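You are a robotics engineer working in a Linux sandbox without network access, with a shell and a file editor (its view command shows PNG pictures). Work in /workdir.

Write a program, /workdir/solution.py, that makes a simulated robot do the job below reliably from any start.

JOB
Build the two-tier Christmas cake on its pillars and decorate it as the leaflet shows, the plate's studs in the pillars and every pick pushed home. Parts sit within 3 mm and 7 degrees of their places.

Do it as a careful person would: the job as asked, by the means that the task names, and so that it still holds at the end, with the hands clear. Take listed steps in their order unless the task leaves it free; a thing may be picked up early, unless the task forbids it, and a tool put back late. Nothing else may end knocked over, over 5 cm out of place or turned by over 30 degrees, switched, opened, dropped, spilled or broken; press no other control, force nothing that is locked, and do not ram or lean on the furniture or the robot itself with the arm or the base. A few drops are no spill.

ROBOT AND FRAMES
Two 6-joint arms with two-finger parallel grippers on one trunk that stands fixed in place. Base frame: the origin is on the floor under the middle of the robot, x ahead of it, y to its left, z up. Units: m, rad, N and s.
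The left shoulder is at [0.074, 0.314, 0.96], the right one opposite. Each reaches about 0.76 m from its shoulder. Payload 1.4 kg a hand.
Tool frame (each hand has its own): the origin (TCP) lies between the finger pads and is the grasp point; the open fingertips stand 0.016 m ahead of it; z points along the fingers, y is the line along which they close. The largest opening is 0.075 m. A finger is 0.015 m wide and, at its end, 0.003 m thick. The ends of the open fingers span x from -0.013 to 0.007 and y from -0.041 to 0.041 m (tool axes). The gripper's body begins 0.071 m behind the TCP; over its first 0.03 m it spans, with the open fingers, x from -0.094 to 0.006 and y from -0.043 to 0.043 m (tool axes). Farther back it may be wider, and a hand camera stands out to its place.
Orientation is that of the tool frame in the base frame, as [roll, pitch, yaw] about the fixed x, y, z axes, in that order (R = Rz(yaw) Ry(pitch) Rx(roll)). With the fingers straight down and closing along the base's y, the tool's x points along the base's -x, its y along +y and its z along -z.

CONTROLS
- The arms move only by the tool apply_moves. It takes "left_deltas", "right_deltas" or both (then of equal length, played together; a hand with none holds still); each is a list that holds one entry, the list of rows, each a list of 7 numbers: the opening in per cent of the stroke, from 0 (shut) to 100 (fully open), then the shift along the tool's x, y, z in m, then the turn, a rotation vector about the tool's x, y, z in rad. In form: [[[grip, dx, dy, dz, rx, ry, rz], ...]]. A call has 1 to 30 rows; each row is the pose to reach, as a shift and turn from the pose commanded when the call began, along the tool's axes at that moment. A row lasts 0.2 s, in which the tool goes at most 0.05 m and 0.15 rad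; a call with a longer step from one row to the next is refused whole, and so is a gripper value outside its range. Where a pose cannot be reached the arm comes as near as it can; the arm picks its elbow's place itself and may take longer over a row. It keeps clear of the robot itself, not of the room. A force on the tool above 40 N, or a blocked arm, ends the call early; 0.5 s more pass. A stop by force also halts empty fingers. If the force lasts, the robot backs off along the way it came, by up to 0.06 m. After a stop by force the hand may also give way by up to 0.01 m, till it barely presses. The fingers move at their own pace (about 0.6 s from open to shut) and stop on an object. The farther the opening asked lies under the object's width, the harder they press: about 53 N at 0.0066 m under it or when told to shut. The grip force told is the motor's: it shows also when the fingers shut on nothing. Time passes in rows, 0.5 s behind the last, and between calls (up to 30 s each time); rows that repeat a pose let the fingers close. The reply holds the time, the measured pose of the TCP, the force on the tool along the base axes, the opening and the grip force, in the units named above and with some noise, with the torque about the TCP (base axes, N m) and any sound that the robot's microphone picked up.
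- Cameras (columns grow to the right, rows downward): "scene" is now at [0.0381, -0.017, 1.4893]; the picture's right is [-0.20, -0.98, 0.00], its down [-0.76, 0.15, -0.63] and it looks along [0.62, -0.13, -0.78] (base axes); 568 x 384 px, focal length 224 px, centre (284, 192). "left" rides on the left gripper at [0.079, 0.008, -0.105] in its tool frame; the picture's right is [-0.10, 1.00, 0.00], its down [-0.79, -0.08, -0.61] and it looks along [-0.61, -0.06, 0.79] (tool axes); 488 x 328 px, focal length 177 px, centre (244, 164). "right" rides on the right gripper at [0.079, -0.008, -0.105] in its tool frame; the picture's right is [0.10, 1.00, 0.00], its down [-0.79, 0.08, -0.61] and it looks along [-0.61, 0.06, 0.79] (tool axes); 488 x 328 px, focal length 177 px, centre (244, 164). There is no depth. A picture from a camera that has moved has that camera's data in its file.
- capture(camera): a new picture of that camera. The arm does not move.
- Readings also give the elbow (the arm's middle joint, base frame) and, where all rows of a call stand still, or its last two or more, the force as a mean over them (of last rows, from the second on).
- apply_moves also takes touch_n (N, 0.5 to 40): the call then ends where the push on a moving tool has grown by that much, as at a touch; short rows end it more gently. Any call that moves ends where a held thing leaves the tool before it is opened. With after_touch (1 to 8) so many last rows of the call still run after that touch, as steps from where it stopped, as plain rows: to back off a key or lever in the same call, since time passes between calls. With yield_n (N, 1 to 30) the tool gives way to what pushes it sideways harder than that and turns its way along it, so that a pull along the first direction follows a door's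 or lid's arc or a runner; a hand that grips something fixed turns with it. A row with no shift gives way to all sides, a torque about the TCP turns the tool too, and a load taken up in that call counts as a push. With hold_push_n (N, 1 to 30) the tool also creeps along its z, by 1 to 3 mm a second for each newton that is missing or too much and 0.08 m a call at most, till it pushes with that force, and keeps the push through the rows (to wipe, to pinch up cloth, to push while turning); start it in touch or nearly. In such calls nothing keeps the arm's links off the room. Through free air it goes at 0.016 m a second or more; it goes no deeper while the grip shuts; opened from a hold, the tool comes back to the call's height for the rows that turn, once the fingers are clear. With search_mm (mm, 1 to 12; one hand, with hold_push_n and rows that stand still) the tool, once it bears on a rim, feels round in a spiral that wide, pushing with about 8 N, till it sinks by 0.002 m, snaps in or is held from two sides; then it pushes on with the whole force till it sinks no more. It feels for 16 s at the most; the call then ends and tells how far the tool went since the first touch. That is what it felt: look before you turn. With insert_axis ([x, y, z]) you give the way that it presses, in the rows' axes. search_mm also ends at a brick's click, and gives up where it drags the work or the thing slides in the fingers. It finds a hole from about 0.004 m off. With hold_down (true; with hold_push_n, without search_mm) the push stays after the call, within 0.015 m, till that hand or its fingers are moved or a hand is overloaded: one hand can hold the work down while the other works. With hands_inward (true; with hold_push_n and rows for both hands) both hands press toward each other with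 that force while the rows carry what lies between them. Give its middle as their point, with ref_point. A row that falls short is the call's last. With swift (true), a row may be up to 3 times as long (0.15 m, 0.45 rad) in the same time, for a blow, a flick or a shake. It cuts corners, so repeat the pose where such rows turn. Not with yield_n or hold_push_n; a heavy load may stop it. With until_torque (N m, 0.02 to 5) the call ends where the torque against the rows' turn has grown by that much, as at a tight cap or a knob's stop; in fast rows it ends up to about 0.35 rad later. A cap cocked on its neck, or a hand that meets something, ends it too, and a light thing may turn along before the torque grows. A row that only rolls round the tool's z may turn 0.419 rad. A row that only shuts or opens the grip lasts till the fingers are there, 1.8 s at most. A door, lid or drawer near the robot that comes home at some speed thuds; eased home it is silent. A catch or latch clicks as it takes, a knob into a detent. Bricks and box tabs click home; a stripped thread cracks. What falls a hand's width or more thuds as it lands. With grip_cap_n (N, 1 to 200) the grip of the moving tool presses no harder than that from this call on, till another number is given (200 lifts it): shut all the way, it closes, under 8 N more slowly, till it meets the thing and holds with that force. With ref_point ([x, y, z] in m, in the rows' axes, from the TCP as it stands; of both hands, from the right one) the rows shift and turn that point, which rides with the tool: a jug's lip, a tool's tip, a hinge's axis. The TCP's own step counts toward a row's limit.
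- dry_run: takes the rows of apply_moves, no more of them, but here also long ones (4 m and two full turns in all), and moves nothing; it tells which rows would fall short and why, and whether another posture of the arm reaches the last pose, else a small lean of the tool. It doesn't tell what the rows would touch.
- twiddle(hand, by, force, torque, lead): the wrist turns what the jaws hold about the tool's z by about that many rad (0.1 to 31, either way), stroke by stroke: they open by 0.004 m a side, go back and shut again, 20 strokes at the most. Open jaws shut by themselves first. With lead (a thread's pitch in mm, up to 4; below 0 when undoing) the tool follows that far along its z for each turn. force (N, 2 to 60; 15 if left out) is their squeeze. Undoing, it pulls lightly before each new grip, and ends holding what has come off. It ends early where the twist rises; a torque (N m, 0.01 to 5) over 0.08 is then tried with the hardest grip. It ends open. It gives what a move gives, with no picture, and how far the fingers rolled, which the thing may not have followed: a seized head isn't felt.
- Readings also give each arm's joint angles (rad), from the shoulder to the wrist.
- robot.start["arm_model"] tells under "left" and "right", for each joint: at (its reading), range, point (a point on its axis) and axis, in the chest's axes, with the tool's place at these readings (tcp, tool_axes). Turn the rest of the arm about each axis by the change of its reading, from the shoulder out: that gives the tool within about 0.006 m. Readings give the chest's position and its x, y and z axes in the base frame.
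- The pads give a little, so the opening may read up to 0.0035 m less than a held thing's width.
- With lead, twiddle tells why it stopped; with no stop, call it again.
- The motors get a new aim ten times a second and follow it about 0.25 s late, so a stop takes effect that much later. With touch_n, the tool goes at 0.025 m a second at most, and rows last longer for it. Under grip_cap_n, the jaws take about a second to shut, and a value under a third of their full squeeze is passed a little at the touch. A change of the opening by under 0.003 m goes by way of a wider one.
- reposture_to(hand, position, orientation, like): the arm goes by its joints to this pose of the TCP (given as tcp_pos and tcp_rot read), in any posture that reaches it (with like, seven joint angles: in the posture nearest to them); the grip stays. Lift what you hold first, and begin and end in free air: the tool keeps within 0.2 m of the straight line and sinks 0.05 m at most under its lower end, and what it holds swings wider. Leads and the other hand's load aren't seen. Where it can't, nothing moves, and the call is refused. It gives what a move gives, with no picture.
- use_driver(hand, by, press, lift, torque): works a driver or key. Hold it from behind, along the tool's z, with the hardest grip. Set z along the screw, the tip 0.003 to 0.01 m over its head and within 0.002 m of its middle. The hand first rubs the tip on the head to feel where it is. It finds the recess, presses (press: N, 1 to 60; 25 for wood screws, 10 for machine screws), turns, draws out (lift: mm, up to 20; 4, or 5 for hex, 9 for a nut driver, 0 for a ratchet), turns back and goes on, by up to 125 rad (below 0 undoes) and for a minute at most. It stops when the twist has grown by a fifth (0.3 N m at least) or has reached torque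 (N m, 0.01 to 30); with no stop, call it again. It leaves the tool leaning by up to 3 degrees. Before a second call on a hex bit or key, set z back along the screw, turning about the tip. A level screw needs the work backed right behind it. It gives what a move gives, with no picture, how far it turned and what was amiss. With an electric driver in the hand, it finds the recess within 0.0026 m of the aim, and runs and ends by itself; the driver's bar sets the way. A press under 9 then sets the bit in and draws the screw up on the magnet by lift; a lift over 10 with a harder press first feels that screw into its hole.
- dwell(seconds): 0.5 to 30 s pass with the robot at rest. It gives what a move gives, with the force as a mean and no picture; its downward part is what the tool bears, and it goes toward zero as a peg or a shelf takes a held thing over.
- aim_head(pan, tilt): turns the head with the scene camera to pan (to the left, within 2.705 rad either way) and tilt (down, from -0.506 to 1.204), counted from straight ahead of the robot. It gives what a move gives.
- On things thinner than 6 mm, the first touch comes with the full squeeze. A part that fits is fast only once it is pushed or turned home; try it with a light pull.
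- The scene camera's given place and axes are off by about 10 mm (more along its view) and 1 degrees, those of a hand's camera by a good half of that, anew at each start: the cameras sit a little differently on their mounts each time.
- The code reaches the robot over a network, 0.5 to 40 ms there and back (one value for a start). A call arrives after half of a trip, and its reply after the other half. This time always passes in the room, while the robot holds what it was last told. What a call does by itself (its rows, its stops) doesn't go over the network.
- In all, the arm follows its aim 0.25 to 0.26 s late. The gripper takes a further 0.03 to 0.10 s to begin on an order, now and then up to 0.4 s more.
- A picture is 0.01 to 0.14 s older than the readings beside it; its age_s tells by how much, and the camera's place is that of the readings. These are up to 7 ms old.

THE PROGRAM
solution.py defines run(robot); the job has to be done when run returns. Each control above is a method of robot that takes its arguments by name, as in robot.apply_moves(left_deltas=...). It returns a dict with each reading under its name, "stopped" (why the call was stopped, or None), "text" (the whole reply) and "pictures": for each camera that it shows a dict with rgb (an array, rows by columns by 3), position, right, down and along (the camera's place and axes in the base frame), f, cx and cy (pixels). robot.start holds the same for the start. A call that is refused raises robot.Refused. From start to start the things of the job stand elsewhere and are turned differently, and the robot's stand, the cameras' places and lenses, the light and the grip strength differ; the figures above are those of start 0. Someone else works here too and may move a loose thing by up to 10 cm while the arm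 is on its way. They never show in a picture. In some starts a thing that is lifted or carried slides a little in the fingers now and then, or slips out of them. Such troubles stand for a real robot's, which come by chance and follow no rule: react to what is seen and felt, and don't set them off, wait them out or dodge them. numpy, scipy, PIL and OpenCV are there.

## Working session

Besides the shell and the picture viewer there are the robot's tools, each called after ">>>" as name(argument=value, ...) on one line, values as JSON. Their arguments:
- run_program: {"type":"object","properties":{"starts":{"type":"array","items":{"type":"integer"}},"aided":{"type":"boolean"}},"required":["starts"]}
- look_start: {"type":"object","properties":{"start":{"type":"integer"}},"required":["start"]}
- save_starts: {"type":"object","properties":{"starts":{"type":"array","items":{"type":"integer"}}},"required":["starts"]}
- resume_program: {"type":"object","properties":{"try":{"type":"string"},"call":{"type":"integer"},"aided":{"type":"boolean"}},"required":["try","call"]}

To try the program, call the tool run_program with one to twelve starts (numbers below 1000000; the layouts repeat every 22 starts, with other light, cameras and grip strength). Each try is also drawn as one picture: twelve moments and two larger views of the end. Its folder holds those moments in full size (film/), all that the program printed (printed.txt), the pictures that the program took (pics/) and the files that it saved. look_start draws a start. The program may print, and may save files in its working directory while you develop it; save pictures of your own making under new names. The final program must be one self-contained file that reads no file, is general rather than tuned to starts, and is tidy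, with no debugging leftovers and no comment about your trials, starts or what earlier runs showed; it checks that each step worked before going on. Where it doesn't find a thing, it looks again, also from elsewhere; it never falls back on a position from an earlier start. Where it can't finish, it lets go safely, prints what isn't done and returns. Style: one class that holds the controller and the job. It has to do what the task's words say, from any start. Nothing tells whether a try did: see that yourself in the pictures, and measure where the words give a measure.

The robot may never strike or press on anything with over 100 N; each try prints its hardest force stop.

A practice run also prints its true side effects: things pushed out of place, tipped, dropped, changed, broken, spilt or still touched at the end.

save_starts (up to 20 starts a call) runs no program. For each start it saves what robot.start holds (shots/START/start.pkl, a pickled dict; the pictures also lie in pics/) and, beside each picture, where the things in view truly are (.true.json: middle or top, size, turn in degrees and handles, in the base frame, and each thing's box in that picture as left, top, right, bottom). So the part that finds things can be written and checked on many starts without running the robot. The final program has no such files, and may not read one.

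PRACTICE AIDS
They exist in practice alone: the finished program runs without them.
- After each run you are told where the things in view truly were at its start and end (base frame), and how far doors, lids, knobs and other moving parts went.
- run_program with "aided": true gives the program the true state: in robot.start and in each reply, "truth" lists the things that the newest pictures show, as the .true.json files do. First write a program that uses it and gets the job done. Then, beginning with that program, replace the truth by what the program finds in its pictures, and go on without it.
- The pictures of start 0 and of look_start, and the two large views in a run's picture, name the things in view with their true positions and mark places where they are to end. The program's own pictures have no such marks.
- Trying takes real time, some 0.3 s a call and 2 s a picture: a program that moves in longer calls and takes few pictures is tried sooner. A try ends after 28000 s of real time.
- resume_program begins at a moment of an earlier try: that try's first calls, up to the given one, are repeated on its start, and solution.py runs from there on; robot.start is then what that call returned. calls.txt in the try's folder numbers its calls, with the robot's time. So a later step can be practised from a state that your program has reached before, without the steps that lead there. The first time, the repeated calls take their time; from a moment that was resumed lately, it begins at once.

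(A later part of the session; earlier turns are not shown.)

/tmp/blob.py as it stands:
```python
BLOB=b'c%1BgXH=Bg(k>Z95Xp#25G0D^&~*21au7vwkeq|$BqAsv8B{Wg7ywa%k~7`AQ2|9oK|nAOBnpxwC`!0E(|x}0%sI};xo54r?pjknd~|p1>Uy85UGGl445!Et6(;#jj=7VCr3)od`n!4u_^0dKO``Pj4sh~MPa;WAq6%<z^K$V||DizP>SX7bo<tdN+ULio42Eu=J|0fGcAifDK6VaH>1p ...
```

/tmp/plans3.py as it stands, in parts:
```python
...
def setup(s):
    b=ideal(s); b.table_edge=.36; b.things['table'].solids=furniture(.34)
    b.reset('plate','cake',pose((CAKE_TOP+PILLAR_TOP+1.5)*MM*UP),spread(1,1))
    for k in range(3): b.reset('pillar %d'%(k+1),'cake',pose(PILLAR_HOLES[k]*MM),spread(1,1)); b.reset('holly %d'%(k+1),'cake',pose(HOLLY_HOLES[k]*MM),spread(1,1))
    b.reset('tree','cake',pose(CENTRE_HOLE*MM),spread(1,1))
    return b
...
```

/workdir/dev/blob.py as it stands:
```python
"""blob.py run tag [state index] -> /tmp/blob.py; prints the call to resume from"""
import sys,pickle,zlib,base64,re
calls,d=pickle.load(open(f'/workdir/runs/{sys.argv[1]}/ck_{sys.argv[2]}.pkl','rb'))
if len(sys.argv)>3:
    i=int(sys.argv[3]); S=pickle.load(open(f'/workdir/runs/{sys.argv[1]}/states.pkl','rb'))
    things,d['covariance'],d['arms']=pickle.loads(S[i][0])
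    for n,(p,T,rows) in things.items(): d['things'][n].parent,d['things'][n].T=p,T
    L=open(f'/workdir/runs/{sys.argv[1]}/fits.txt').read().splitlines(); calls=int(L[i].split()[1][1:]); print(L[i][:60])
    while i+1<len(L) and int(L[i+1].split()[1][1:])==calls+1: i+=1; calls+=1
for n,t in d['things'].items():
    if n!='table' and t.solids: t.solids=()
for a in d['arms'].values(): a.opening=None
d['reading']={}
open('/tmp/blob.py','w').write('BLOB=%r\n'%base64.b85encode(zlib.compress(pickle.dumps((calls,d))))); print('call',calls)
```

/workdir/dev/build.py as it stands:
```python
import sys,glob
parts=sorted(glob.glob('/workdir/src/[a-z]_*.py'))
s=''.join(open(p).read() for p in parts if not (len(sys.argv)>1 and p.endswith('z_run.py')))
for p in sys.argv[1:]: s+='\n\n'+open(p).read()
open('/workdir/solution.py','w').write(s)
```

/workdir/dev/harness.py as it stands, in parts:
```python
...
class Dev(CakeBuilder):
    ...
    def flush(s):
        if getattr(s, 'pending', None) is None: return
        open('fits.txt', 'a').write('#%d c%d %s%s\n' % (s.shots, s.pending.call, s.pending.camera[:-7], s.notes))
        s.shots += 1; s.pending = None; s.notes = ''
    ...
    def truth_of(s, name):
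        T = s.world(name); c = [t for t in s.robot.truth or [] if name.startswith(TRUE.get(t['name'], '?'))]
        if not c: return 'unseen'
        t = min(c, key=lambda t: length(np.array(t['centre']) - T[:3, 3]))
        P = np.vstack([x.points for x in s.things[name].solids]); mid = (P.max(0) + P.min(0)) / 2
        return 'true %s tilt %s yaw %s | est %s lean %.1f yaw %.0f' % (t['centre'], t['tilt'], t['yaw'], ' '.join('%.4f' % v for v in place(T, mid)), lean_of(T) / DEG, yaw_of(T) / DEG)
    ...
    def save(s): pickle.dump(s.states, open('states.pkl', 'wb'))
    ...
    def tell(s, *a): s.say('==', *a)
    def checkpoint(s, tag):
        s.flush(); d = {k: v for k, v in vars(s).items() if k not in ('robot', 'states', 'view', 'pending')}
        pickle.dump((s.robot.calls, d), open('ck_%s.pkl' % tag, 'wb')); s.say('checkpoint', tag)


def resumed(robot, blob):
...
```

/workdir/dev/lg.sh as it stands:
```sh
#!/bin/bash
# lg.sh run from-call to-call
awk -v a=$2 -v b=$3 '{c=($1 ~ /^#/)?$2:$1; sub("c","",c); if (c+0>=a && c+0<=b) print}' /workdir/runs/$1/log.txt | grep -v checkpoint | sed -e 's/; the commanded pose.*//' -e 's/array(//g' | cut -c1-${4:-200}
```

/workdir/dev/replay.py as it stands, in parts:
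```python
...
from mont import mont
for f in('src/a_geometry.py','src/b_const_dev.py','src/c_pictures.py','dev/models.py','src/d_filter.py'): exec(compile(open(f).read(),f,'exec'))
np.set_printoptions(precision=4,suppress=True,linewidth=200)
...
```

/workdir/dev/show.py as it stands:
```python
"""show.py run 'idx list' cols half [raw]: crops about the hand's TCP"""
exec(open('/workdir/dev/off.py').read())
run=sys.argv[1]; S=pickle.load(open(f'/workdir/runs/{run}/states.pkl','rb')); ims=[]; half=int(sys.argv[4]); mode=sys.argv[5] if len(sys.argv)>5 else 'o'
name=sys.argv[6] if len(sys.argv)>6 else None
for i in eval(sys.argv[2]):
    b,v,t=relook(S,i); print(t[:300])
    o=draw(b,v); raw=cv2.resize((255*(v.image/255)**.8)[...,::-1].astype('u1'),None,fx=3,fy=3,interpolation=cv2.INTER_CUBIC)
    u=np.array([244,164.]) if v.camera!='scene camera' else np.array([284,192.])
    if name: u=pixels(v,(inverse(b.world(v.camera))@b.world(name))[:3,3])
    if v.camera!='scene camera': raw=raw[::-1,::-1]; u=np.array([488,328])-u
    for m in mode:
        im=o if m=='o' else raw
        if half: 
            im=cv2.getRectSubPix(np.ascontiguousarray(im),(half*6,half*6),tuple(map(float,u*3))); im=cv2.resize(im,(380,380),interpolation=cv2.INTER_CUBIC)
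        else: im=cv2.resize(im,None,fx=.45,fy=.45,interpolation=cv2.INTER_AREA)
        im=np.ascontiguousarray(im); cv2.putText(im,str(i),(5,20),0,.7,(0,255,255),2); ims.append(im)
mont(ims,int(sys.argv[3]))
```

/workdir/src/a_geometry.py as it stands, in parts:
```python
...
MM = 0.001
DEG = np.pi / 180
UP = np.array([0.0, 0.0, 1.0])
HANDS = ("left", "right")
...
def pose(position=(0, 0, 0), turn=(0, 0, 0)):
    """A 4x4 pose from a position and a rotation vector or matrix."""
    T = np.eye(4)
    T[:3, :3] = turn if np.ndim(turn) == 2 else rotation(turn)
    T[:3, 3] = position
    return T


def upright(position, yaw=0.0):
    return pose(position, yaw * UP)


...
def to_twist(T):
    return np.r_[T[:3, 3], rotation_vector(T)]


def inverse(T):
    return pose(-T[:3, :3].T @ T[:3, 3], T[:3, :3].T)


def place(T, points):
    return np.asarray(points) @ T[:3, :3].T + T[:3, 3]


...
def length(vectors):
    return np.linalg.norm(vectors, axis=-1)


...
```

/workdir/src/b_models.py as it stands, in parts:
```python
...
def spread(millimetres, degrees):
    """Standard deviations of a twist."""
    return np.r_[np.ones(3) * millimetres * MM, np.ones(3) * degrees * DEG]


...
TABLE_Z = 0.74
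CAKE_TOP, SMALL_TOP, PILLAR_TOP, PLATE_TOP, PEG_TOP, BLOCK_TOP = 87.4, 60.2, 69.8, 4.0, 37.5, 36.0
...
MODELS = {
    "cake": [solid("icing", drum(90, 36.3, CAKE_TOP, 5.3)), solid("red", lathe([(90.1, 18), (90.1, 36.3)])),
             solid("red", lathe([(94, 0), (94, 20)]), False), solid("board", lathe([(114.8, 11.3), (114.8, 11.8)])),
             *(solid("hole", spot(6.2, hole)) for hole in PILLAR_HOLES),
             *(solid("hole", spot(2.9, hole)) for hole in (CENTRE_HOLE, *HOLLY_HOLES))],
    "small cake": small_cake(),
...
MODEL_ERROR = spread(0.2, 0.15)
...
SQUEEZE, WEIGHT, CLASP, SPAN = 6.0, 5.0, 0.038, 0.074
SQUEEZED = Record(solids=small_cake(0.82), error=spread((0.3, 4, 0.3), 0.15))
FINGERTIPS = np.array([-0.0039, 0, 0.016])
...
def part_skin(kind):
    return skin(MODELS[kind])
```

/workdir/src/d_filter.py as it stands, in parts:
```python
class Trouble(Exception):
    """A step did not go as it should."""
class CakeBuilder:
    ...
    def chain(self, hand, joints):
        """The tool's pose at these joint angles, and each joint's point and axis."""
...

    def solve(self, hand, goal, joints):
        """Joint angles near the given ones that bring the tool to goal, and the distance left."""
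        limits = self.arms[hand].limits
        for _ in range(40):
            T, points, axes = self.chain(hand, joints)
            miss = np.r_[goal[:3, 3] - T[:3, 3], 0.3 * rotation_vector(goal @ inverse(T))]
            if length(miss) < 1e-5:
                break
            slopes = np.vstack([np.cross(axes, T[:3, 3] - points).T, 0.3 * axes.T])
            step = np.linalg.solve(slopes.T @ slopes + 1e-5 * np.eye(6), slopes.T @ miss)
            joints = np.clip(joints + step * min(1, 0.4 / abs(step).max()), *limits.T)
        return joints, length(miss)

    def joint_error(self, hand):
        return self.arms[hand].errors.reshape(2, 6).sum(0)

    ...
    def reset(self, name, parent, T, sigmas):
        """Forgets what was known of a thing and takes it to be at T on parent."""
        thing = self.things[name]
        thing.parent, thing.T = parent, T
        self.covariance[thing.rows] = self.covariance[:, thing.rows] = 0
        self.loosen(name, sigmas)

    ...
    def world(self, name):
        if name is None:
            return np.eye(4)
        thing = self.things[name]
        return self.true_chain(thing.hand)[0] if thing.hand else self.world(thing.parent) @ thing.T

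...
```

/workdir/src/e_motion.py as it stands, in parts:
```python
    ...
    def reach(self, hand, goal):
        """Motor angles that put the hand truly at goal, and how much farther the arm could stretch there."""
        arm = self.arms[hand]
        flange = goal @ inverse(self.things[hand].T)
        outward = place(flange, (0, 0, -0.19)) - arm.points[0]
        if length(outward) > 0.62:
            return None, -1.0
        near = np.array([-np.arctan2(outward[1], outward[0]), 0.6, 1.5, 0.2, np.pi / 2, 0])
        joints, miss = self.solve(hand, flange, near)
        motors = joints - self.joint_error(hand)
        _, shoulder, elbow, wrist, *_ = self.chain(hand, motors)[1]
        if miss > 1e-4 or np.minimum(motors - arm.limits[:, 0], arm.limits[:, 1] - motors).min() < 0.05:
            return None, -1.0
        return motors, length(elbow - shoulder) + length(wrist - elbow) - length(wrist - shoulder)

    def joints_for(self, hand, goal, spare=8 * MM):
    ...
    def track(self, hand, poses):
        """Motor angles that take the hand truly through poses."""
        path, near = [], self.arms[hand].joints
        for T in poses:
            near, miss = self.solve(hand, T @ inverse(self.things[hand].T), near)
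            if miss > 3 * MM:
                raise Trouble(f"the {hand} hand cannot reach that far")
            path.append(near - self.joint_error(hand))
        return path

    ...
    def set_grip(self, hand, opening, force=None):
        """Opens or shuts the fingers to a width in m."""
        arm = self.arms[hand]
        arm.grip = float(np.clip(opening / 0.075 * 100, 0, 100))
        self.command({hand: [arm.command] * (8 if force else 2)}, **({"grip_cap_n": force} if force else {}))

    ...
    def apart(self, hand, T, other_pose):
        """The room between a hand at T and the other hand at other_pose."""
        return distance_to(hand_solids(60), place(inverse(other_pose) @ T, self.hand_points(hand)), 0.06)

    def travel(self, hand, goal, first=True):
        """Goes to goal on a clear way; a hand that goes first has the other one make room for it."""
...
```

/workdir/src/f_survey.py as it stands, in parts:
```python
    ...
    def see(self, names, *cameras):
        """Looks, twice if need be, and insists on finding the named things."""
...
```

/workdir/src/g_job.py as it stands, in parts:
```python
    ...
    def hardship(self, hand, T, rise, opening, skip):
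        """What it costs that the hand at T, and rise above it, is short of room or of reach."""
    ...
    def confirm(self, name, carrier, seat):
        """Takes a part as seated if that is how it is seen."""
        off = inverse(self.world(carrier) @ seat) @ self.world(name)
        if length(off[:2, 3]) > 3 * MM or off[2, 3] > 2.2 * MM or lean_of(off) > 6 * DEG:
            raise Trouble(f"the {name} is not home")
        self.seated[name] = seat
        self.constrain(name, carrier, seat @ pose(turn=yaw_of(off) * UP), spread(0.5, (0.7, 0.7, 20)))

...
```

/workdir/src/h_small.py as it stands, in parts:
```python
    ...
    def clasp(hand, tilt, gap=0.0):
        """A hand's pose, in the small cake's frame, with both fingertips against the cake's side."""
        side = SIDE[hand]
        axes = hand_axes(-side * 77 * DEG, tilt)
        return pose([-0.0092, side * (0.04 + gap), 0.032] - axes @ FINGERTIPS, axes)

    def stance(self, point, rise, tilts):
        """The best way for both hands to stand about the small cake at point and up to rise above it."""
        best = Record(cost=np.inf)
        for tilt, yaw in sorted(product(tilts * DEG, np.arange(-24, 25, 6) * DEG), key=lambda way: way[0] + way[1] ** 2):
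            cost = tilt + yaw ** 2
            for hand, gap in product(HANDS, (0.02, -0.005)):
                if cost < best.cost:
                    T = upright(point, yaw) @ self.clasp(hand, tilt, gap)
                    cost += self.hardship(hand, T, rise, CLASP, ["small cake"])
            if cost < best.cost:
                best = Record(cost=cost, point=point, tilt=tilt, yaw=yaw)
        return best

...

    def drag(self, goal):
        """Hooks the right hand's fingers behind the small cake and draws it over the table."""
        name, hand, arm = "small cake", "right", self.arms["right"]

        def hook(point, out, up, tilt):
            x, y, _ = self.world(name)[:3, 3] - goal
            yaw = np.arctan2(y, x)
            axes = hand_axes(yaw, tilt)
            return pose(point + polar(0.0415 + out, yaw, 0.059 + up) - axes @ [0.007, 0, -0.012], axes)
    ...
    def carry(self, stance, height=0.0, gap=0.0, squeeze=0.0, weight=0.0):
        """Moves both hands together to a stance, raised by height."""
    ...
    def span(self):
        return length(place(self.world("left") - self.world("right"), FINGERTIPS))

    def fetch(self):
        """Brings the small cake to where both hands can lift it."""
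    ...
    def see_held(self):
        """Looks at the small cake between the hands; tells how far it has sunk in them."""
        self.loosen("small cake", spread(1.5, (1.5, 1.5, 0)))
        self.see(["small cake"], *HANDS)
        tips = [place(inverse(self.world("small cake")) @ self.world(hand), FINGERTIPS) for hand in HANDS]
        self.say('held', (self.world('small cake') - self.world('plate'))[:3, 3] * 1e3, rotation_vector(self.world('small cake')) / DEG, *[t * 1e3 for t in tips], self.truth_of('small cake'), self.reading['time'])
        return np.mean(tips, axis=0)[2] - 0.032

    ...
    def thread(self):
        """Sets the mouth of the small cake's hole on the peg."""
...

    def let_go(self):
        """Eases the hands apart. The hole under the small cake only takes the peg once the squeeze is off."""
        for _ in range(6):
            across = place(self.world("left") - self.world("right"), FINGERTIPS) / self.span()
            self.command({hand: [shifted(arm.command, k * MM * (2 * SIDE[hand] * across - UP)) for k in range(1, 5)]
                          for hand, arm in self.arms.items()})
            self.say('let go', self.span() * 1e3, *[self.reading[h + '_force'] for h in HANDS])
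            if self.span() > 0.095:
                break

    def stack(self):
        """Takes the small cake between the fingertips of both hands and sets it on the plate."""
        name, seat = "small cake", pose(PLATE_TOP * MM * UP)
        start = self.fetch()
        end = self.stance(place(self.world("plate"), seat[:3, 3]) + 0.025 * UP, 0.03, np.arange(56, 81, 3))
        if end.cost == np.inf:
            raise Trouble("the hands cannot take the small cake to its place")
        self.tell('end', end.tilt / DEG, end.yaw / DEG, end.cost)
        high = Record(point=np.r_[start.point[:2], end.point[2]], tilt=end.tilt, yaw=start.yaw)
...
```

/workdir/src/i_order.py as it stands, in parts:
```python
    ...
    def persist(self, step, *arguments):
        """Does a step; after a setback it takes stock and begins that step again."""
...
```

```bash
cd /workdir && python3 - <<'E'
import re
def sub(f,a,b,n=1):
    s=open(f).read(); assert s.count(a)>=1,(f,a); open(f,'w').write(s.replace(a,b) if n==0 else s.replace(a,b,n))
sub('src/d_filter.py','''    def solve(self, hand, goal, joints):
        """Joint angles near the given ones that bring the tool to goal, and the distance left."""
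        limits = self.arms[hand].limits
        for _ in range(40):
            T, points, axes = self.chain(hand, joints)
''','''    def solve(self, hand, goal, joints, error=0.0):
        """Joint angles near the given ones that, off by error, bring the tool to goal, and the distance left."""
        limits = self.arms[hand].limits
        for _ in range(40):
            T, points, axes = self.chain(hand, joints + error)
''')
sub('src/e_motion.py','''        joints, miss = self.solve(hand, flange, near)
        motors = joints - self.joint_error(hand)
        _, shoulder, elbow, wrist, *_ = self.chain(hand, motors)[1]
        if miss > 1e-4 or np.minimum(motors - arm.limits[:, 0], arm.limits[:, 1] - motors).min() < 0.05:
            return None, -1.0
        return motors, length(elbow - shoulder) + length(wrist - elbow) - length(wrist - shoulder)
''','''        motors, miss = self.solve(hand, flange, near, self.joint_error(hand))
        if miss > 1e-4:
            return None, -1.0
        _, shoulder, elbow, wrist, *_ = self.chain(hand, motors)[1]
        stretch = length(elbow - shoulder) + length(wrist - elbow) - length(wrist - shoulder)
        return motors, min(stretch, 0.1 * (abs(arm.limits.T - motors).min() - 0.03))
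''')
sub('src/e_motion.py','''and how much farther the arm could stretch there."""''','''and about how much farther the arm could go there."""''')
sub('src/e_motion.py','''            near, miss = self.solve(hand, T @ inverse(self.things[hand].T), near)
''','''            near, miss = self.solve(hand, T @ inverse(self.things[hand].T), near, self.joint_error(hand))
''')
sub('src/e_motion.py','path.append(near - self.joint_error(hand))','path.append(near)')

s=open('src/h_small.py').read()
a=s.index('    def stance(self'); b=s.index('    def drag(self')
s=s[:a]+'''    def burden(self, stance, rise=0.0, gaps=(0.0,)):
        """What it costs both hands to stand about the small cake, and up to rise above it."""
        cost = 0.0
        for hand, gap in product(HANDS, gaps):
            if cost < np.inf:
                T = upright(stance.point, stance.yaw) @ self.clasp(hand, stance.tilt, gap)
                cost += self.hardship(hand, T, rise, CLASP, ["small cake"])
        return cost

    def stance(self, point, rise, tilts):
        """The best way for both hands to stand about the small cake at point."""
        best = Record(cost=np.inf)
        for tilt, yaw in sorted(product(tilts, np.arange(-24, 25, 6) * DEG), key=lambda way: way[0] + way[1] ** 2):
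            option = Record(point=point, tilt=tilt, yaw=yaw, cost=tilt + yaw ** 2)
            if option.cost < best.cost:
                option.cost += self.burden(option, rise, (0.02, -0.005))
                best = min(best, option, key=lambda stance: stance.cost)
        return best

    def plan_lift(self):
        """The stance at a place on the table from which the small cake can be lifted."""
        here = self.world("small cake")[:3, 3]
        best = self.stance(here, 0.06, [CLASP_TILT])
        best.cost -= 0.3
        for x, y in product((0.075, 0.1, 0.125), np.arange(-0.29, -0.1, 0.03)):
            point = np.array([self.table_edge + x, y, TABLE_Z])
            way = np.linspace(here, point, 12)[2:] + 0.012 * UP
            if self.gap(way, ("small cake", "table", *HANDS), 0.09) > 0.07:
                option = self.stance(point, 0.06, [CLASP_TILT])
                option.cost += 0.3 * length(point - here)
                best = min(best, option, key=lambda stance: stance.cost)
        if best.cost == np.inf:
            raise Trouble("the hands cannot get round the small cake")
        return best

    def plan_carry(self, start):
        """Stances for the small cake's way from start: level with the plate but beside it, and over the plate."""
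        end = self.stance(place(self.world("plate"), 0.029 * UP), 0.03, CLASP_TILT + np.arange(0, 25, 3) * DEG)
        best = Record(cost=np.inf)
        for inward, across, swing, steep in product((0, 0.03, 0.06), (0, 0.04, 0.08, 0.12), (0, -10, 10, -20), (0, 0.5, 1)):
            if end.cost == np.inf:
                break
            high = Record(point=np.r_[start.point[:2] + (-inward, across), end.point[2]], yaw=start.yaw + swing * DEG,
                          tilt=start.tilt + steep * (end.tilt - start.tilt), cost=inward + across + (swing * DEG) ** 2)
            for (first, second), share in product(((high, end), (high, start)), np.arange(0, 1, 0.15)):
                if high.cost < best.cost:
                    on_way = Record(**{key: (1 - share) * vars(first)[key] + share * vars(second)[key] for key in vars(high)})
                    on_way.point = on_way.point + CARRIED * UP
                    room = self.gap(part_skin("small cake") + on_way.point, ("small cake", "table", *HANDS))
                    high.cost += (self.burden(on_way) + 40 * max(0.016 - room, 0)) / 3 if room > 0.008 else np.inf
            best = min(best, high, key=lambda stance: stance.cost)
        if best.cost == np.inf:
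            raise Trouble("the hands cannot take the small cake to its place")
        return best, end

'''+s[b:]
a=s.index('    def stack(self')
s=s[:a]+'''    def embrace(self, start):
        """Brings the fingertips of both hands against the small cake and squeezes."""
        name = "small cake"
        for hand in HANDS[::-1]:
            self.set_grip(hand, CLASP)
            self.travel(hand, upright(start.point + 0.06 * UP, start.yaw) @ self.clasp(hand, start.tilt, 0.025), False)
            self.see([name], hand)
            start.point = self.world(name)[:3, 3]
        self.carry(start, 0, 0.02)
        self.see([name], *HANDS)
        start.point = self.world(name)[:3, 3]
        self.carry(start, 0, 0.012)
        self.carry(start, 0, 0, SQUEEZE)
        self.reset(name, "right", inverse(self.world("right")) @ upright(start.point, start.yaw), spread(4, (3, 3, 0.5)))
        vars(self.things[name]).update(vars(SQUEEZED))

    def stack(self):
        """Takes the small cake between the fingertips of both hands and sets it on the plate."""
        name, seat = "small cake", pose(PLATE_TOP * MM * UP)
        start = self.fetch()
        high, end = self.plan_carry(start)
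        self.tell('high', high.point * 1e3, high.tilt / DEG, high.yaw / DEG, high.cost, 'end', end.tilt / DEG, end.yaw / DEG, end.cost)
        self.embrace(start)
        passed, height = [], CARRIED
        try:
            for stance in (start, high, end):
                passed.append(stance)
                self.carry(stance, height, 0, SQUEEZE, WEIGHT)
                sunk = self.see_held()
                if sunk > 0.016:
                    raise Trouble("the small cake slides in the hands")
                height = CARRIED + max(sunk, 0)
            self.thread()
        except Trouble as trouble:
            self.tell('TROUBLE in hands', trouble)
            for stance in passed[::-1]:
                self.carry(stance, height + 0.005, 0, SQUEEZE, WEIGHT)
            self.carry(start, height - CARRIED, 0, SQUEEZE)
            self.let_go(start, None, pose(start.point), spread((15, 15, 0.2), 0.05))
            raise
        self.let_go(end, "plate", seat, spread(3, 3))
        self.see([name], *HANDS)
        self.tell('released', to_twist(inverse(seat) @ self.things[name].T) * [1e3, 1e3, 1e3, 57, 57, 57], self.truth_of(name))
        self.confirm(name, "plate", seat)
'''
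s=s.replace('''    def let_go(self):
        """Eases the hands apart. The hole under the small cake only takes the peg once the squeeze is off."""''','''    def let_go(self, stance, *whereabouts):
        """Eases the hands apart. The hole under the small cake only takes the peg once the squeeze is off."""''')
s=s.replace('''            if self.span() > 0.095:
                break
''','''            if self.span() > 0.095:
                break
        vars(self.things["small cake"]).update(solids=MODELS["small cake"], error=MODEL_ERROR)
        self.reset("small cake", *whereabouts)
        self.carry(stance, 0, 0.02)
''')
open('src/h_small.py','w').write(s)
sub('src/b_models.py','SQUEEZED = Record','CLASP_TILT, CARRIED = 56 * DEG, 0.025\nSQUEEZED = Record')
E
cat > /tmp/plans2.py <<'E'
import sys; A=sys.argv[1]; sys.argv=sys.argv[:1]
exec(open('/tmp/plans3.py').read())
for s in eval(A):
    b=setup(s); t0=time.time()
    try:
        a=b.plan_lift(); t1=time.time(); h,e=b.plan_carry(a)
        print(s,'start',a.point[:2],'yaw %.0f c %.2f'%(a.yaw/DEG,a.cost),'| high',h.point[:2],'t %.0f y %.0f c %.2f'%(h.tilt/DEG,h.yaw/DEG,h.cost),'| end',e.point[:2],'t %.0f y %.0f c %.2f'%(e.tilt/DEG,e.yaw/DEG,e.cost),'%.1f %.1f s'%(t1-t0,time.time()-t1),flush=True)
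    except Trouble as e: print(s,e)
E
(python3 /tmp/plans2.py 'range(0,11)' > /tmp/p1.txt & python3 /tmp/plans2.py 'range(11,22)' > /tmp/p2.txt; wait); cat /tmp/p1.txt /tmp/p2.txt
```

```text
0 start [0.46 -0.17] yaw 0 c 1.02 | high [0.46 -0.17] t 56 y 0 c 0.00 | end [0.57 0.03] t 56 y 0 c 0.98 2.7 0.6 s
1 start [0.43 -0.23] yaw 0 c 1.04 | high [0.43 -0.23] t 56 y 0 c 0.02 | end [0.56 -0.04] t 56 y 0 c 0.98 2.4 1.1 s
2 start [0.48 -0.26] yaw 0 c 1.05 | high [0.48 -0.22] t 56 y 0 c 0.04 | end [0.60 -0.03] t 62 y 0 c 1.08 1.5 1.3 s
3 start [0.43 -0.23] yaw 0 c 1.05 | high [0.43 -0.23] t 56 y 0 c 0.02 | end [0.55 -0.04] t 56 y 0 c 0.98 2.8 1.3 s
4 start [0.43 -0.26] yaw 0 c 1.23 | high [0.43 -0.22] t 56 y 0 c 0.04 | end [0.54 -0.04] t 56 y 0 c 0.98 3.0 3.7 s
5 start [0.46 -0.26] yaw 0 c 1.04 | high [0.46 -0.22] t 56 y 0 c 0.04 | end [0.56 -0.05] t 56 y 0 c 0.98 2.5 2.3 s
6 start [0.48 -0.26] yaw 0 c 1.03 | high [0.48 -0.22] t 56 y 0 c 0.04 | end [0.62 -0.05] t 68 y 0 c 1.19 1.5 2.4 s
7 start [0.43 -0.23] yaw 0 c 1.05 | high [0.43 -0.23] t 56 y 0 c 0.01 | end [0.54 -0.01] t 56 y 0 c 0.98 3.4 1.2 s
8 start [0.43 -0.23] yaw 0 c 1.04 | high [0.43 -0.23] t 56 y 0 c 0.02 | end [0.57 -0.07] t 59 y 0 c 1.03 1.7 1.2 s
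9 start [0.46 -0.23] yaw 0 c 1.04 | high [0.46 -0.23] t 59 y -10 c 0.03 | end [0.57 -0.05] t 59 y 0 c 1.03 2.2 2.5 s
10 start [0.48 -0.26] yaw 0 c 1.02 | high [0.48 -0.22] t 56 y 0 c 0.04 | end [0.58 0.01] t 56 y 0 c 0.98 2.4 1.0 s
11 start [0.43 -0.23] yaw 0 c 1.10 | high [0.43 -0.23] t 56 y 0 c 0.02 | end [0.54 -0.04] t 56 y 0 c 0.98 3.0 1.3 s
12 start [0.48 -0.23] yaw 0 c 1.01 | high [0.48 -0.23] t 68 y -10 c 0.03 | end [0.62 -0.04] t 68 y 0 c 1.19 1.9 3.1 s
13 start [0.48 -0.23] yaw 0 c 1.03 | high [0.48 -0.23] t 71 y -10 c 0.03 | end [0.63 0.01] t 71 y 0 c 1.24 2.1 3.6 s
14 start [0.43 -0.23] yaw 0 c 0.99 | high [0.43 -0.23] t 56 y 0 c 0.02 | end [0.54 -0.02] t 56 y 0 c 0.98 4.3 1.2 s
15 start [0.43 -0.23] yaw 0 c 1.06 | high [0.43 -0.23] t 56 y 0 c 0.01 | end [0.55 -0.03] t 56 y 0 c 0.98 3.5 1.3 s
16 start [0.43 -0.23] yaw 0 c 1.14 | high [0.43 -0.23] t 56 y 0 c 0.02 | end [0.54 -0.04] t 56 y 0 c 0.98 2.7 1.3 s
17 start [0.48 -0.26] yaw 0 c 1.03 | high [0.48 -0.22] t 56 y 0 c 0.04 | end [0.60 -0.07] t 65 y 0 c 1.13 1.3 2.6 s
18 start [0.48 -0.26] yaw 0 c 1.03 | high [0.48 -0.22] t 56 y 0 c 0.04 | end [0.59 -0.03] t 62 y 0 c 1.08 1.8 1.5 s
19 start [0.43 -0.23] yaw 0 c 1.06 | high [0.43 -0.23] t 56 y 0 c 0.02 | end [0.56 -0.03] t 56 y 0 c 0.98 3.4 1.4 s
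20 start [0.53 -0.24] yaw 6 c 0.69 | high [0.50 -0.24] t 68 y -4 c 0.06 | end [0.62 -0.02] t 68 y 0 c 1.19 2.0 3.6 s
21 start [0.48 -0.26] yaw 0 c 1.04 | high [0.48 -0.22] t 56 y 0 c 0.04 | end [0.60 -0.06] t 65 y 0 c 1.13 1.4 2.0 s
```

```bash
cd /workdir && cat > /tmp/v1.py <<'E'
def run(robot):
    b=resumed(robot,BLOB)
    try:
        b.see(['small cake'],'right')
        b.stack()
        b.checkpoint('flake')
        b.persist(b.fill, "snowflake", "small cake", pose(SMALL_TOP * MM * UP))
    except Trouble as e:
        b.tell('GAVE UP',e)
    finally:
        b.flush(); b.save()
E
python3 dev/build.py dev/harness.py /tmp/blob.py /tmp/v1.py && python3 dev/names.py
```

```text
undefined set()
self.? set()
unused {'__getattr__', 'build', 'run', 'felt'}
```

>>> resume_program(try="032_start17", call=618, aided=true)

```text
start 17: the program ran to its end; ended at 916 s after 45 calls; force stops 0; side effects: none; picture: runs/040_start17/film.png
truly, at the start (base frame, m): large fruit cake middle [0.596, -0.071, 0.783], turned -83.0 degrees; cake pillar middle [0.622, 0.253, 0.817], turned -92.0 degrees; holly pick middle [0.474, 0.254, 0.773], turned -92.0 degrees; cake pillar middle [0.619, 0.193, 0.817], turned -92.0 degrees; holly pick middle [0.471, 0.196, 0.773], turned -52.0 degrees; cake pillar middle [0.617, 0.133, 0.817], turned -92.0 degrees; holly pick middle [0.467, 0.137, 0.773], turned -12.0 degrees; sugar fir tree middle [0.538, 0.226, 0.792], turned -92.0 degrees; separator plate middle [0.542, -0.444, 0.763], turned -88.0 degrees; small fruit cake middle [0.647, -0.292, 0.77], turned -81.0 degrees; snowflake topper middle [0.536, 0.156, 0.789], turned -92.0 degrees
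truly, at the end (base frame, m): large fruit cake middle [0.596, -0.071, 0.783], turned -83.0 degrees; cake pillar middle [0.576, -0.118, 0.825], turned -127.0 degrees; cake pillar middle [0.565, -0.029, 0.825], turned -114.0 degrees; holly pick middle [0.641, -0.125, 0.824], turned -73.0 degrees; cake pillar middle [0.648, -0.064, 0.825], turned -105.0 degrees; separator plate middle [0.596, -0.071, 0.912], turned -83.0 degrees; small fruit cake middle [0.596, -0.071, 0.932], turned -81.0 degrees; snowflake topper middle [0.536, 0.156, 0.789], turned -92.0 degrees; pillar block middle [0.549, 0.196, 0.758], turned -92.0 degrees
```

```bash
cd /workdir; dev/lg.sh 040_start17 0 9999 260; cat runs/040_start17/fits.txt | cut -c1-220
```

```text
#1 c619 == plan [437.8 -231.8 740.1] 0.0 0.7 835.0
#1 c619 == high [437.8 -231.8 927.6] 56.0 0.0 0.0 end 65.0 0.0 1.1
#3 c628 carry [437.8 -232.2 740.3] 20.0 0.0 span 119.1 ([-1.9, 0.7, -1.8]), [-1.0, 1.5, 1.0]) ([1.9, -0.2, 2.1]), [-0.1, -0.8, 1.3])
#5 c631 carry [438.0 -232.1 740.3] 12.0 0.0 span 101.9 ([-0.7, 1.0, -2.5]), [-2.5, 2.1, 0.9]) ([1.7, -1.1, 1.4]), [0.8, -0.8, -0.7])
#5 c632 carry [438.0 -232.1 740.3] 0.0 6.0 span 71.6 ([0.4, 4.9, -6.3]), [-1.6, 9.7, 4.2]) ([1.9, -3.5, -1.8]), [0.3, -8.3, 1.4])
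#5 c633 carry [438.0 -232.1 765.3] 0.0 6.0 span 71.4 ([0.5, 5.1, -3.1]), [2.4, 3.1, -4.2]) ([3.3, -3.4, -1.5]), [-0.8, -4.0, -1.9])
#7 c635 held [-157.9 -156.2 -136.7] [-4.3 1.4 -0.2] [-12.3 39.3 35.6] [-13.4 -38.6 34.3] true [0.442, -0.226, 0.79] tilt 5 yaw -86.0 | est 0.4404 -0.2328 0.7916 lean 4.5 yaw -0 873.3
#7 c636 carry [437.8 -231.8 955.5] 0.0 6.0 span 73.5 ([-0.1, 4.2, -9.3]), [-0.4, 7.8, -4.3]) ([3.5, -2.8, -0.3]), [-0.1, -5.9, -5.0])
#9 c638 held [-159.7 -153.5 54.2] [2.2 2.8 -0.2] [-12.8 38.8 36.7] [-13.4 -36.8 35.9] true [0.44, -0.226, 0.982] tilt 3 yaw -85.0 | est 0.4395 -0.2334 0.9825 lean 3.5 yaw -0 878.9
#9 c639 carry [597.5 -78.4 956.9] 0.0 6.0 span 70.5 ([0.3, 6.3, -12.1]), [-5.4, 6.6, -2.6]) ([3.4, -4.4, -0.3]), [0.6, -6.1, -1.3])
#11 c641 held [0.3 3.9 59.2] [9.4 2.1 0.1] [-12.1 38.3 37.6] [-14.2 -37.8 36.2] true [0.598, -0.071, 0.987] tilt 9 yaw -87.0 | est 0.5992 -0.0799 0.9871 lean 9.6 yaw 0 884.9
#13 c643 held [0.4 4.2 59.3] [9.4 2.1 0.4] [-12.0 38.1 37.6] [-14.4 -38.1 36.2] true [0.598, -0.071, 0.987] tilt 10 yaw -87.0 | est 0.5993 -0.0796 0.9872 lean 9.6 yaw 1 884.9
#17 c650 held [-0.5 -1.4 44.1] [-19.2 2.0 -7.0] [-18.7 18.3 59.1] [-9.1 -50.7 36.6] true [0.597, -0.073, 0.968] tilt 18 yaw -89.0 | est 0.5995 -0.0709 0.9707 lean 19.3 yaw -7 887.9
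#21 c655 == TROUBLE in hands the small cake is not seen where it should be
#21 c656 carry [597.5 -78.4 962.5] 0.0 6.0 span 46.7 ([6.9, 16.9, -16.6]), [-4.9, 1.0, -1.5]) ([5.6, -15.8, -16.0]), [-3.8, 0.6, -0.1])
#21 c657 carry [437.8 -231.8 962.5] 0.0 6.0 span 47.2 ([2.4, 17.7, -22.4]), [-2.5, 3.3, -1.7]) ([2.6, -15.1, -12.2]), [0.9, -1.6, 0.4])
#21 c658 carry [438.0 -232.1 775.2] 0.0 6.0 span 43.4 ([-0.4, 21.6, -25.4]), [-0.9, 1.2, 0.7]) ([0.5, -15.8, -12.9]), [-1.1, 0.0, 1.5])
#21 c659 carry [438.0 -232.1 745.2] 0.0 6.0 span 51.0 ([5.5, 14.7, -12.0]), [0.1, -1.1, 0.0]) ([3.7, -13.7, -7.6]), [0.0, 0.4, 1.2])
#21 c660 let go 68.1 [1.7, -2.7, -1.6] [-1.4, 0.9, 0.7]
#21 c661 let go 85.3 [2.7, -2.2, -1.7] [-1.3, 0.3, -0.1]
#21 c662 let go 101.5 [2.7, -2.0, -0.8] [-1.0, 1.5, 0.5]
#21 c663 carry [438.0 -232.1 740.3] 20.0 0.0 span 118.4 ([2.5, 0.2, 3.8]), [0.2, -0.2, -0.8]) ([-0.7, -1.5, -1.3]), [1.3, -0.2, -0.4])
#21 c663 == GAVE UP the small cake is not seen where it should be
#0 c619 right right:132/0.89/0.3 ALL:432/0.83/1.7 cake:52/0.90/1.2 block:34/0.79/0.6 smallcake:239/0.88/1.3 plate:14/0.66/0.3! tree:9/1.00/0.4 snowflake:28/0.59/0.9! holly3:21/0.35/0.6! pillar1:9/0.64/0.3! pillar2:20/0.6
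#1 c623 right right:131/0.89/0.8 ALL:434/0.79/2.4 cake:89/0.94/1.7 block:16/0.56/0.6! smallcake:206/0.88/1.8 plate:25/0.84/1.9 snowflake:17/0.64/0.6! holly2:20/0.40/0.3! pillar1:29/0.78/0.4 pillar3:25/0.97/0.3 block:16/0
#2 c627 left left:126/0.64/0.9 ALL:340/0.74/2.2 smallcake:204/0.77/1.0 plate:9/0.78/1.9 holly3:51/0.76/0.7 pillar1:84/0.81/1.7
#3 c629 left left:126/0.44/1.0! ALL:201/0.91/2.2 smallcake:159/0.97/1.2 holly3:24/0.66/1.7! pillar1:41/0.57/0.6! holly3:24/0.66/1.7 pillar1:43/0.54/0.6
#4 c630 right right:131/0.65/0.5 ALL:277/0.88/1.5 cake:93/0.77/1.4 smallcake:161/0.93/1.4 plate:8/1.00/0.5 holly2:8/0.65/0.5! pillar3:17/0.94/0.4 holly2:8/0.66/0.5
#5 c634 left left:126/0.40/1.0! smallcake:182/0.90/2.1
#6 c635 right right:131/0.53/0.9! ALL:177/0.85/1.7 cake:105/0.94/1.9 smallcake:187/0.84/3.4 plate:15/1.00/1.1 holly2:13/0.49/0.5! pillar1:22/0.81/0.2 pillar3:22/0.93/0.9 holly2:13/0.46/0.4!
#7 c637 left left:126/0.67/0.8 smallcake:191/0.96/5.1
#8 c638 right right:131/0.68/0.6 ALL:437/0.83/2.8 cake:150/0.94/1.7 block:47/0.97/1.2 smallcake:183/0.91/1.7 plate:68/0.64/0.8! tree:12/0.68/0.3! snowflake:19/0.60/0.6! holly2:31/0.68/0.7! holly3:25/0.68/0.4! pillar1:37/
#9 c640 left left:126/0.59/0.4! ALL:133/0.89/1.7 smallcake:157/0.93/1.8 plate:135/0.90/1.5
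#10 c641 right right:131/0.75/0.8 ALL:235/0.85/3.0 block:54/0.82/1.2 smallcake:183/0.91/1.2 plate:186/0.81/2.1
#11 c642 left left:126/0.58/0.4! ALL:134/0.89/0.7 smallcake:156/0.94/0.3 plate:134/0.88/0.9
#12 c643 right right:131/0.74/0.7 ALL:237/0.86/0.9 block:55/0.78/0.4 smallcake:183/0.90/0.7 plate:186/0.82/1.1
#13 c647 left left:125/0.76/0.4 ALL:144/0.79/3.9 smallcake:136/0.06/0.5! plate:156/0.73/3.7 smallcake:134/0.05/0.9!
#14 c648 right right:131/0.70/0.7 ALL:215/0.85/1.5 block:62/0.75/1.5 smallcake:189/0.29/3.1! plate:148/0.89/2.2 smallcake:189/0.30/3.1!
#15 c649 left left:126/0.71/0.5 ALL:139/0.81/1.3 smallcake:139/0.06/2.2! plate:140/0.81/1.4 smallcake:146/0.07/1.4!
#16 c650 right right:131/0.71/0.8 ALL:219/0.84/1.9 cake:8/1.00/1.2 block:62/0.74/0.7 smallcake:157/0.33/5.7! plate:154/0.88/1.6 smallcake:156/0.65/6.7
#17 c652 left left:126/0.72/0.7 smallcake:264/0.09/2.9! smallcake:264/0.09/2.9!
#18 c653 right right:131/0.99/0.3 ALL:256/0.55/4.3 cake:10/0.90/1.5 block:58/0.82/2.7 smallcake:154/0.03/0.7! plate:183/0.39/2.1! holly1:12/0.35/0.6! pillar1:16/0.78/1.6 pillar2:11/0.27/0.7! pillar3:11/0.85/0.8 smallcake
#19 c654 left left:126/0.73/0.6 smallcake:290/0.09/3.0! smallcake:290/0.09/3.0!
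#20 c655 right right:131/0.94/0.4 ALL:215/0.52/2.9 block:57/0.85/0.9 smallcake:149/0.11/2.2! plate:165/0.42/1.9! smallcake:149/0.11/2.2! plate:165/0.42/1.9!
```

```bash
cd /workdir && python3 dev/show.py 040_start17 '[5,6,9,10,13,14,17,18]' 2 0 o >/dev/null
```

```text
(no output)
```

View /tmp/z.png

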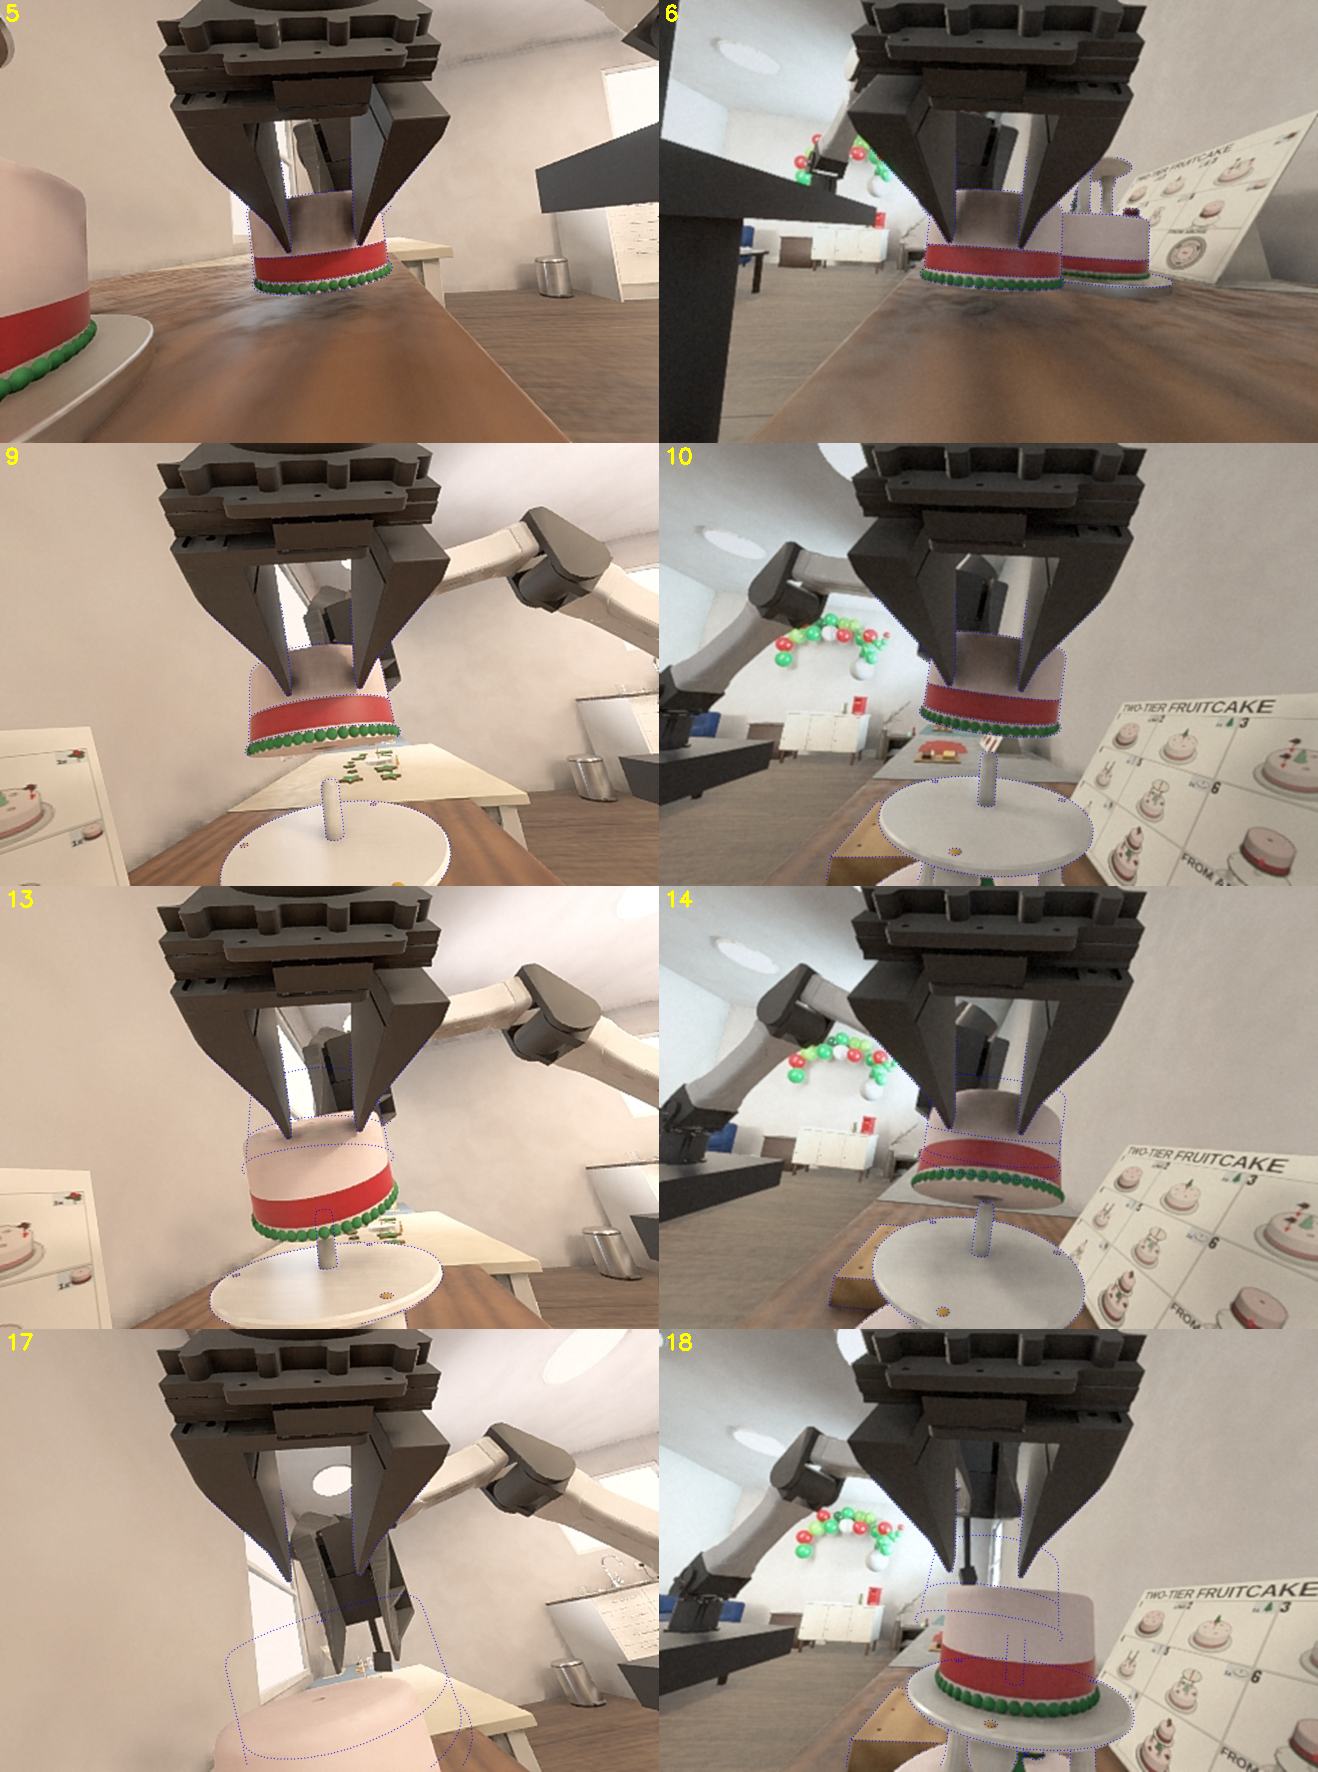

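```bash
cd /workdir && grep -l "hands_inward" runs/*/calls.txt | head; ls runs | tr '\n' ' '; echo; tail -50 runs/040_start17/calls.txt | cut -c1-260 | head -34; grep -il "dent" runs/*/printed.txt runs/*/log.txt 2>/dev/null | head
```

```text
002_start1 003_start5 004_start5 005_start5 006_start5 007_start13 007_start3 007_start5 008_start5 009_start5 010_start13 010_start3 010_start5 011_start13 011_start5 012_start5 013_start5 014_start5 015_start5 016_start5 017_start5 018_start5 019_start5 020_start0 020_start1 020_start13 020_start14 020_start17 020_start19 020_start2 020_start3 020_start4 020_start6 020_start8 021_start5 022_start5 023_start5 024_start5 025_start5 026_start5 027_start5 028_start5 029_start2 029_start5 029_start6 031_start0 031_start2 031_start5 031_start6 032_start0 032_start1 032_start12 032_start13 032_start14 032_start17 032_start21 032_start3 032_start4 032_start5 032_start6 032_start8 033_start17 034_start17 035_start17 036_start17 037_start17 038_start17 039_start17 040_start17 
614 822.1 s apply_moves
615 825.6 s apply_moves
616 832.7 s apply_moves
617 835.0 s apply_moves
618 835.0 s capture
619 835.1 s capture
620 840.1 s apply_moves
621 846.9 s apply_moves
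622 849.7 s apply_moves
623 849.7 s capture
624 851.0 s apply_moves
625 858.1 s apply_moves
626 861.0 s apply_moves
627 861.0 s capture
628 864.5 s apply_moves
629 864.5 s capture
630 864.5 s capture
631 867.6 s apply_moves
632 870.4 s apply_moves
633 873.3 s apply_moves
634 873.3 s capture
635 873.3 s capture
636 878.9 s apply_moves
637 878.9 s capture
638 878.9 s capture
639 884.9 s apply_moves
640 884.9 s capture
641 884.9 s capture
642 885.4 s capture
643 885.5 s capture
644 886.5 s apply_moves
645 887.2 s apply_moves
646 887.9 s apply_moves
647 887.9 s capture
```

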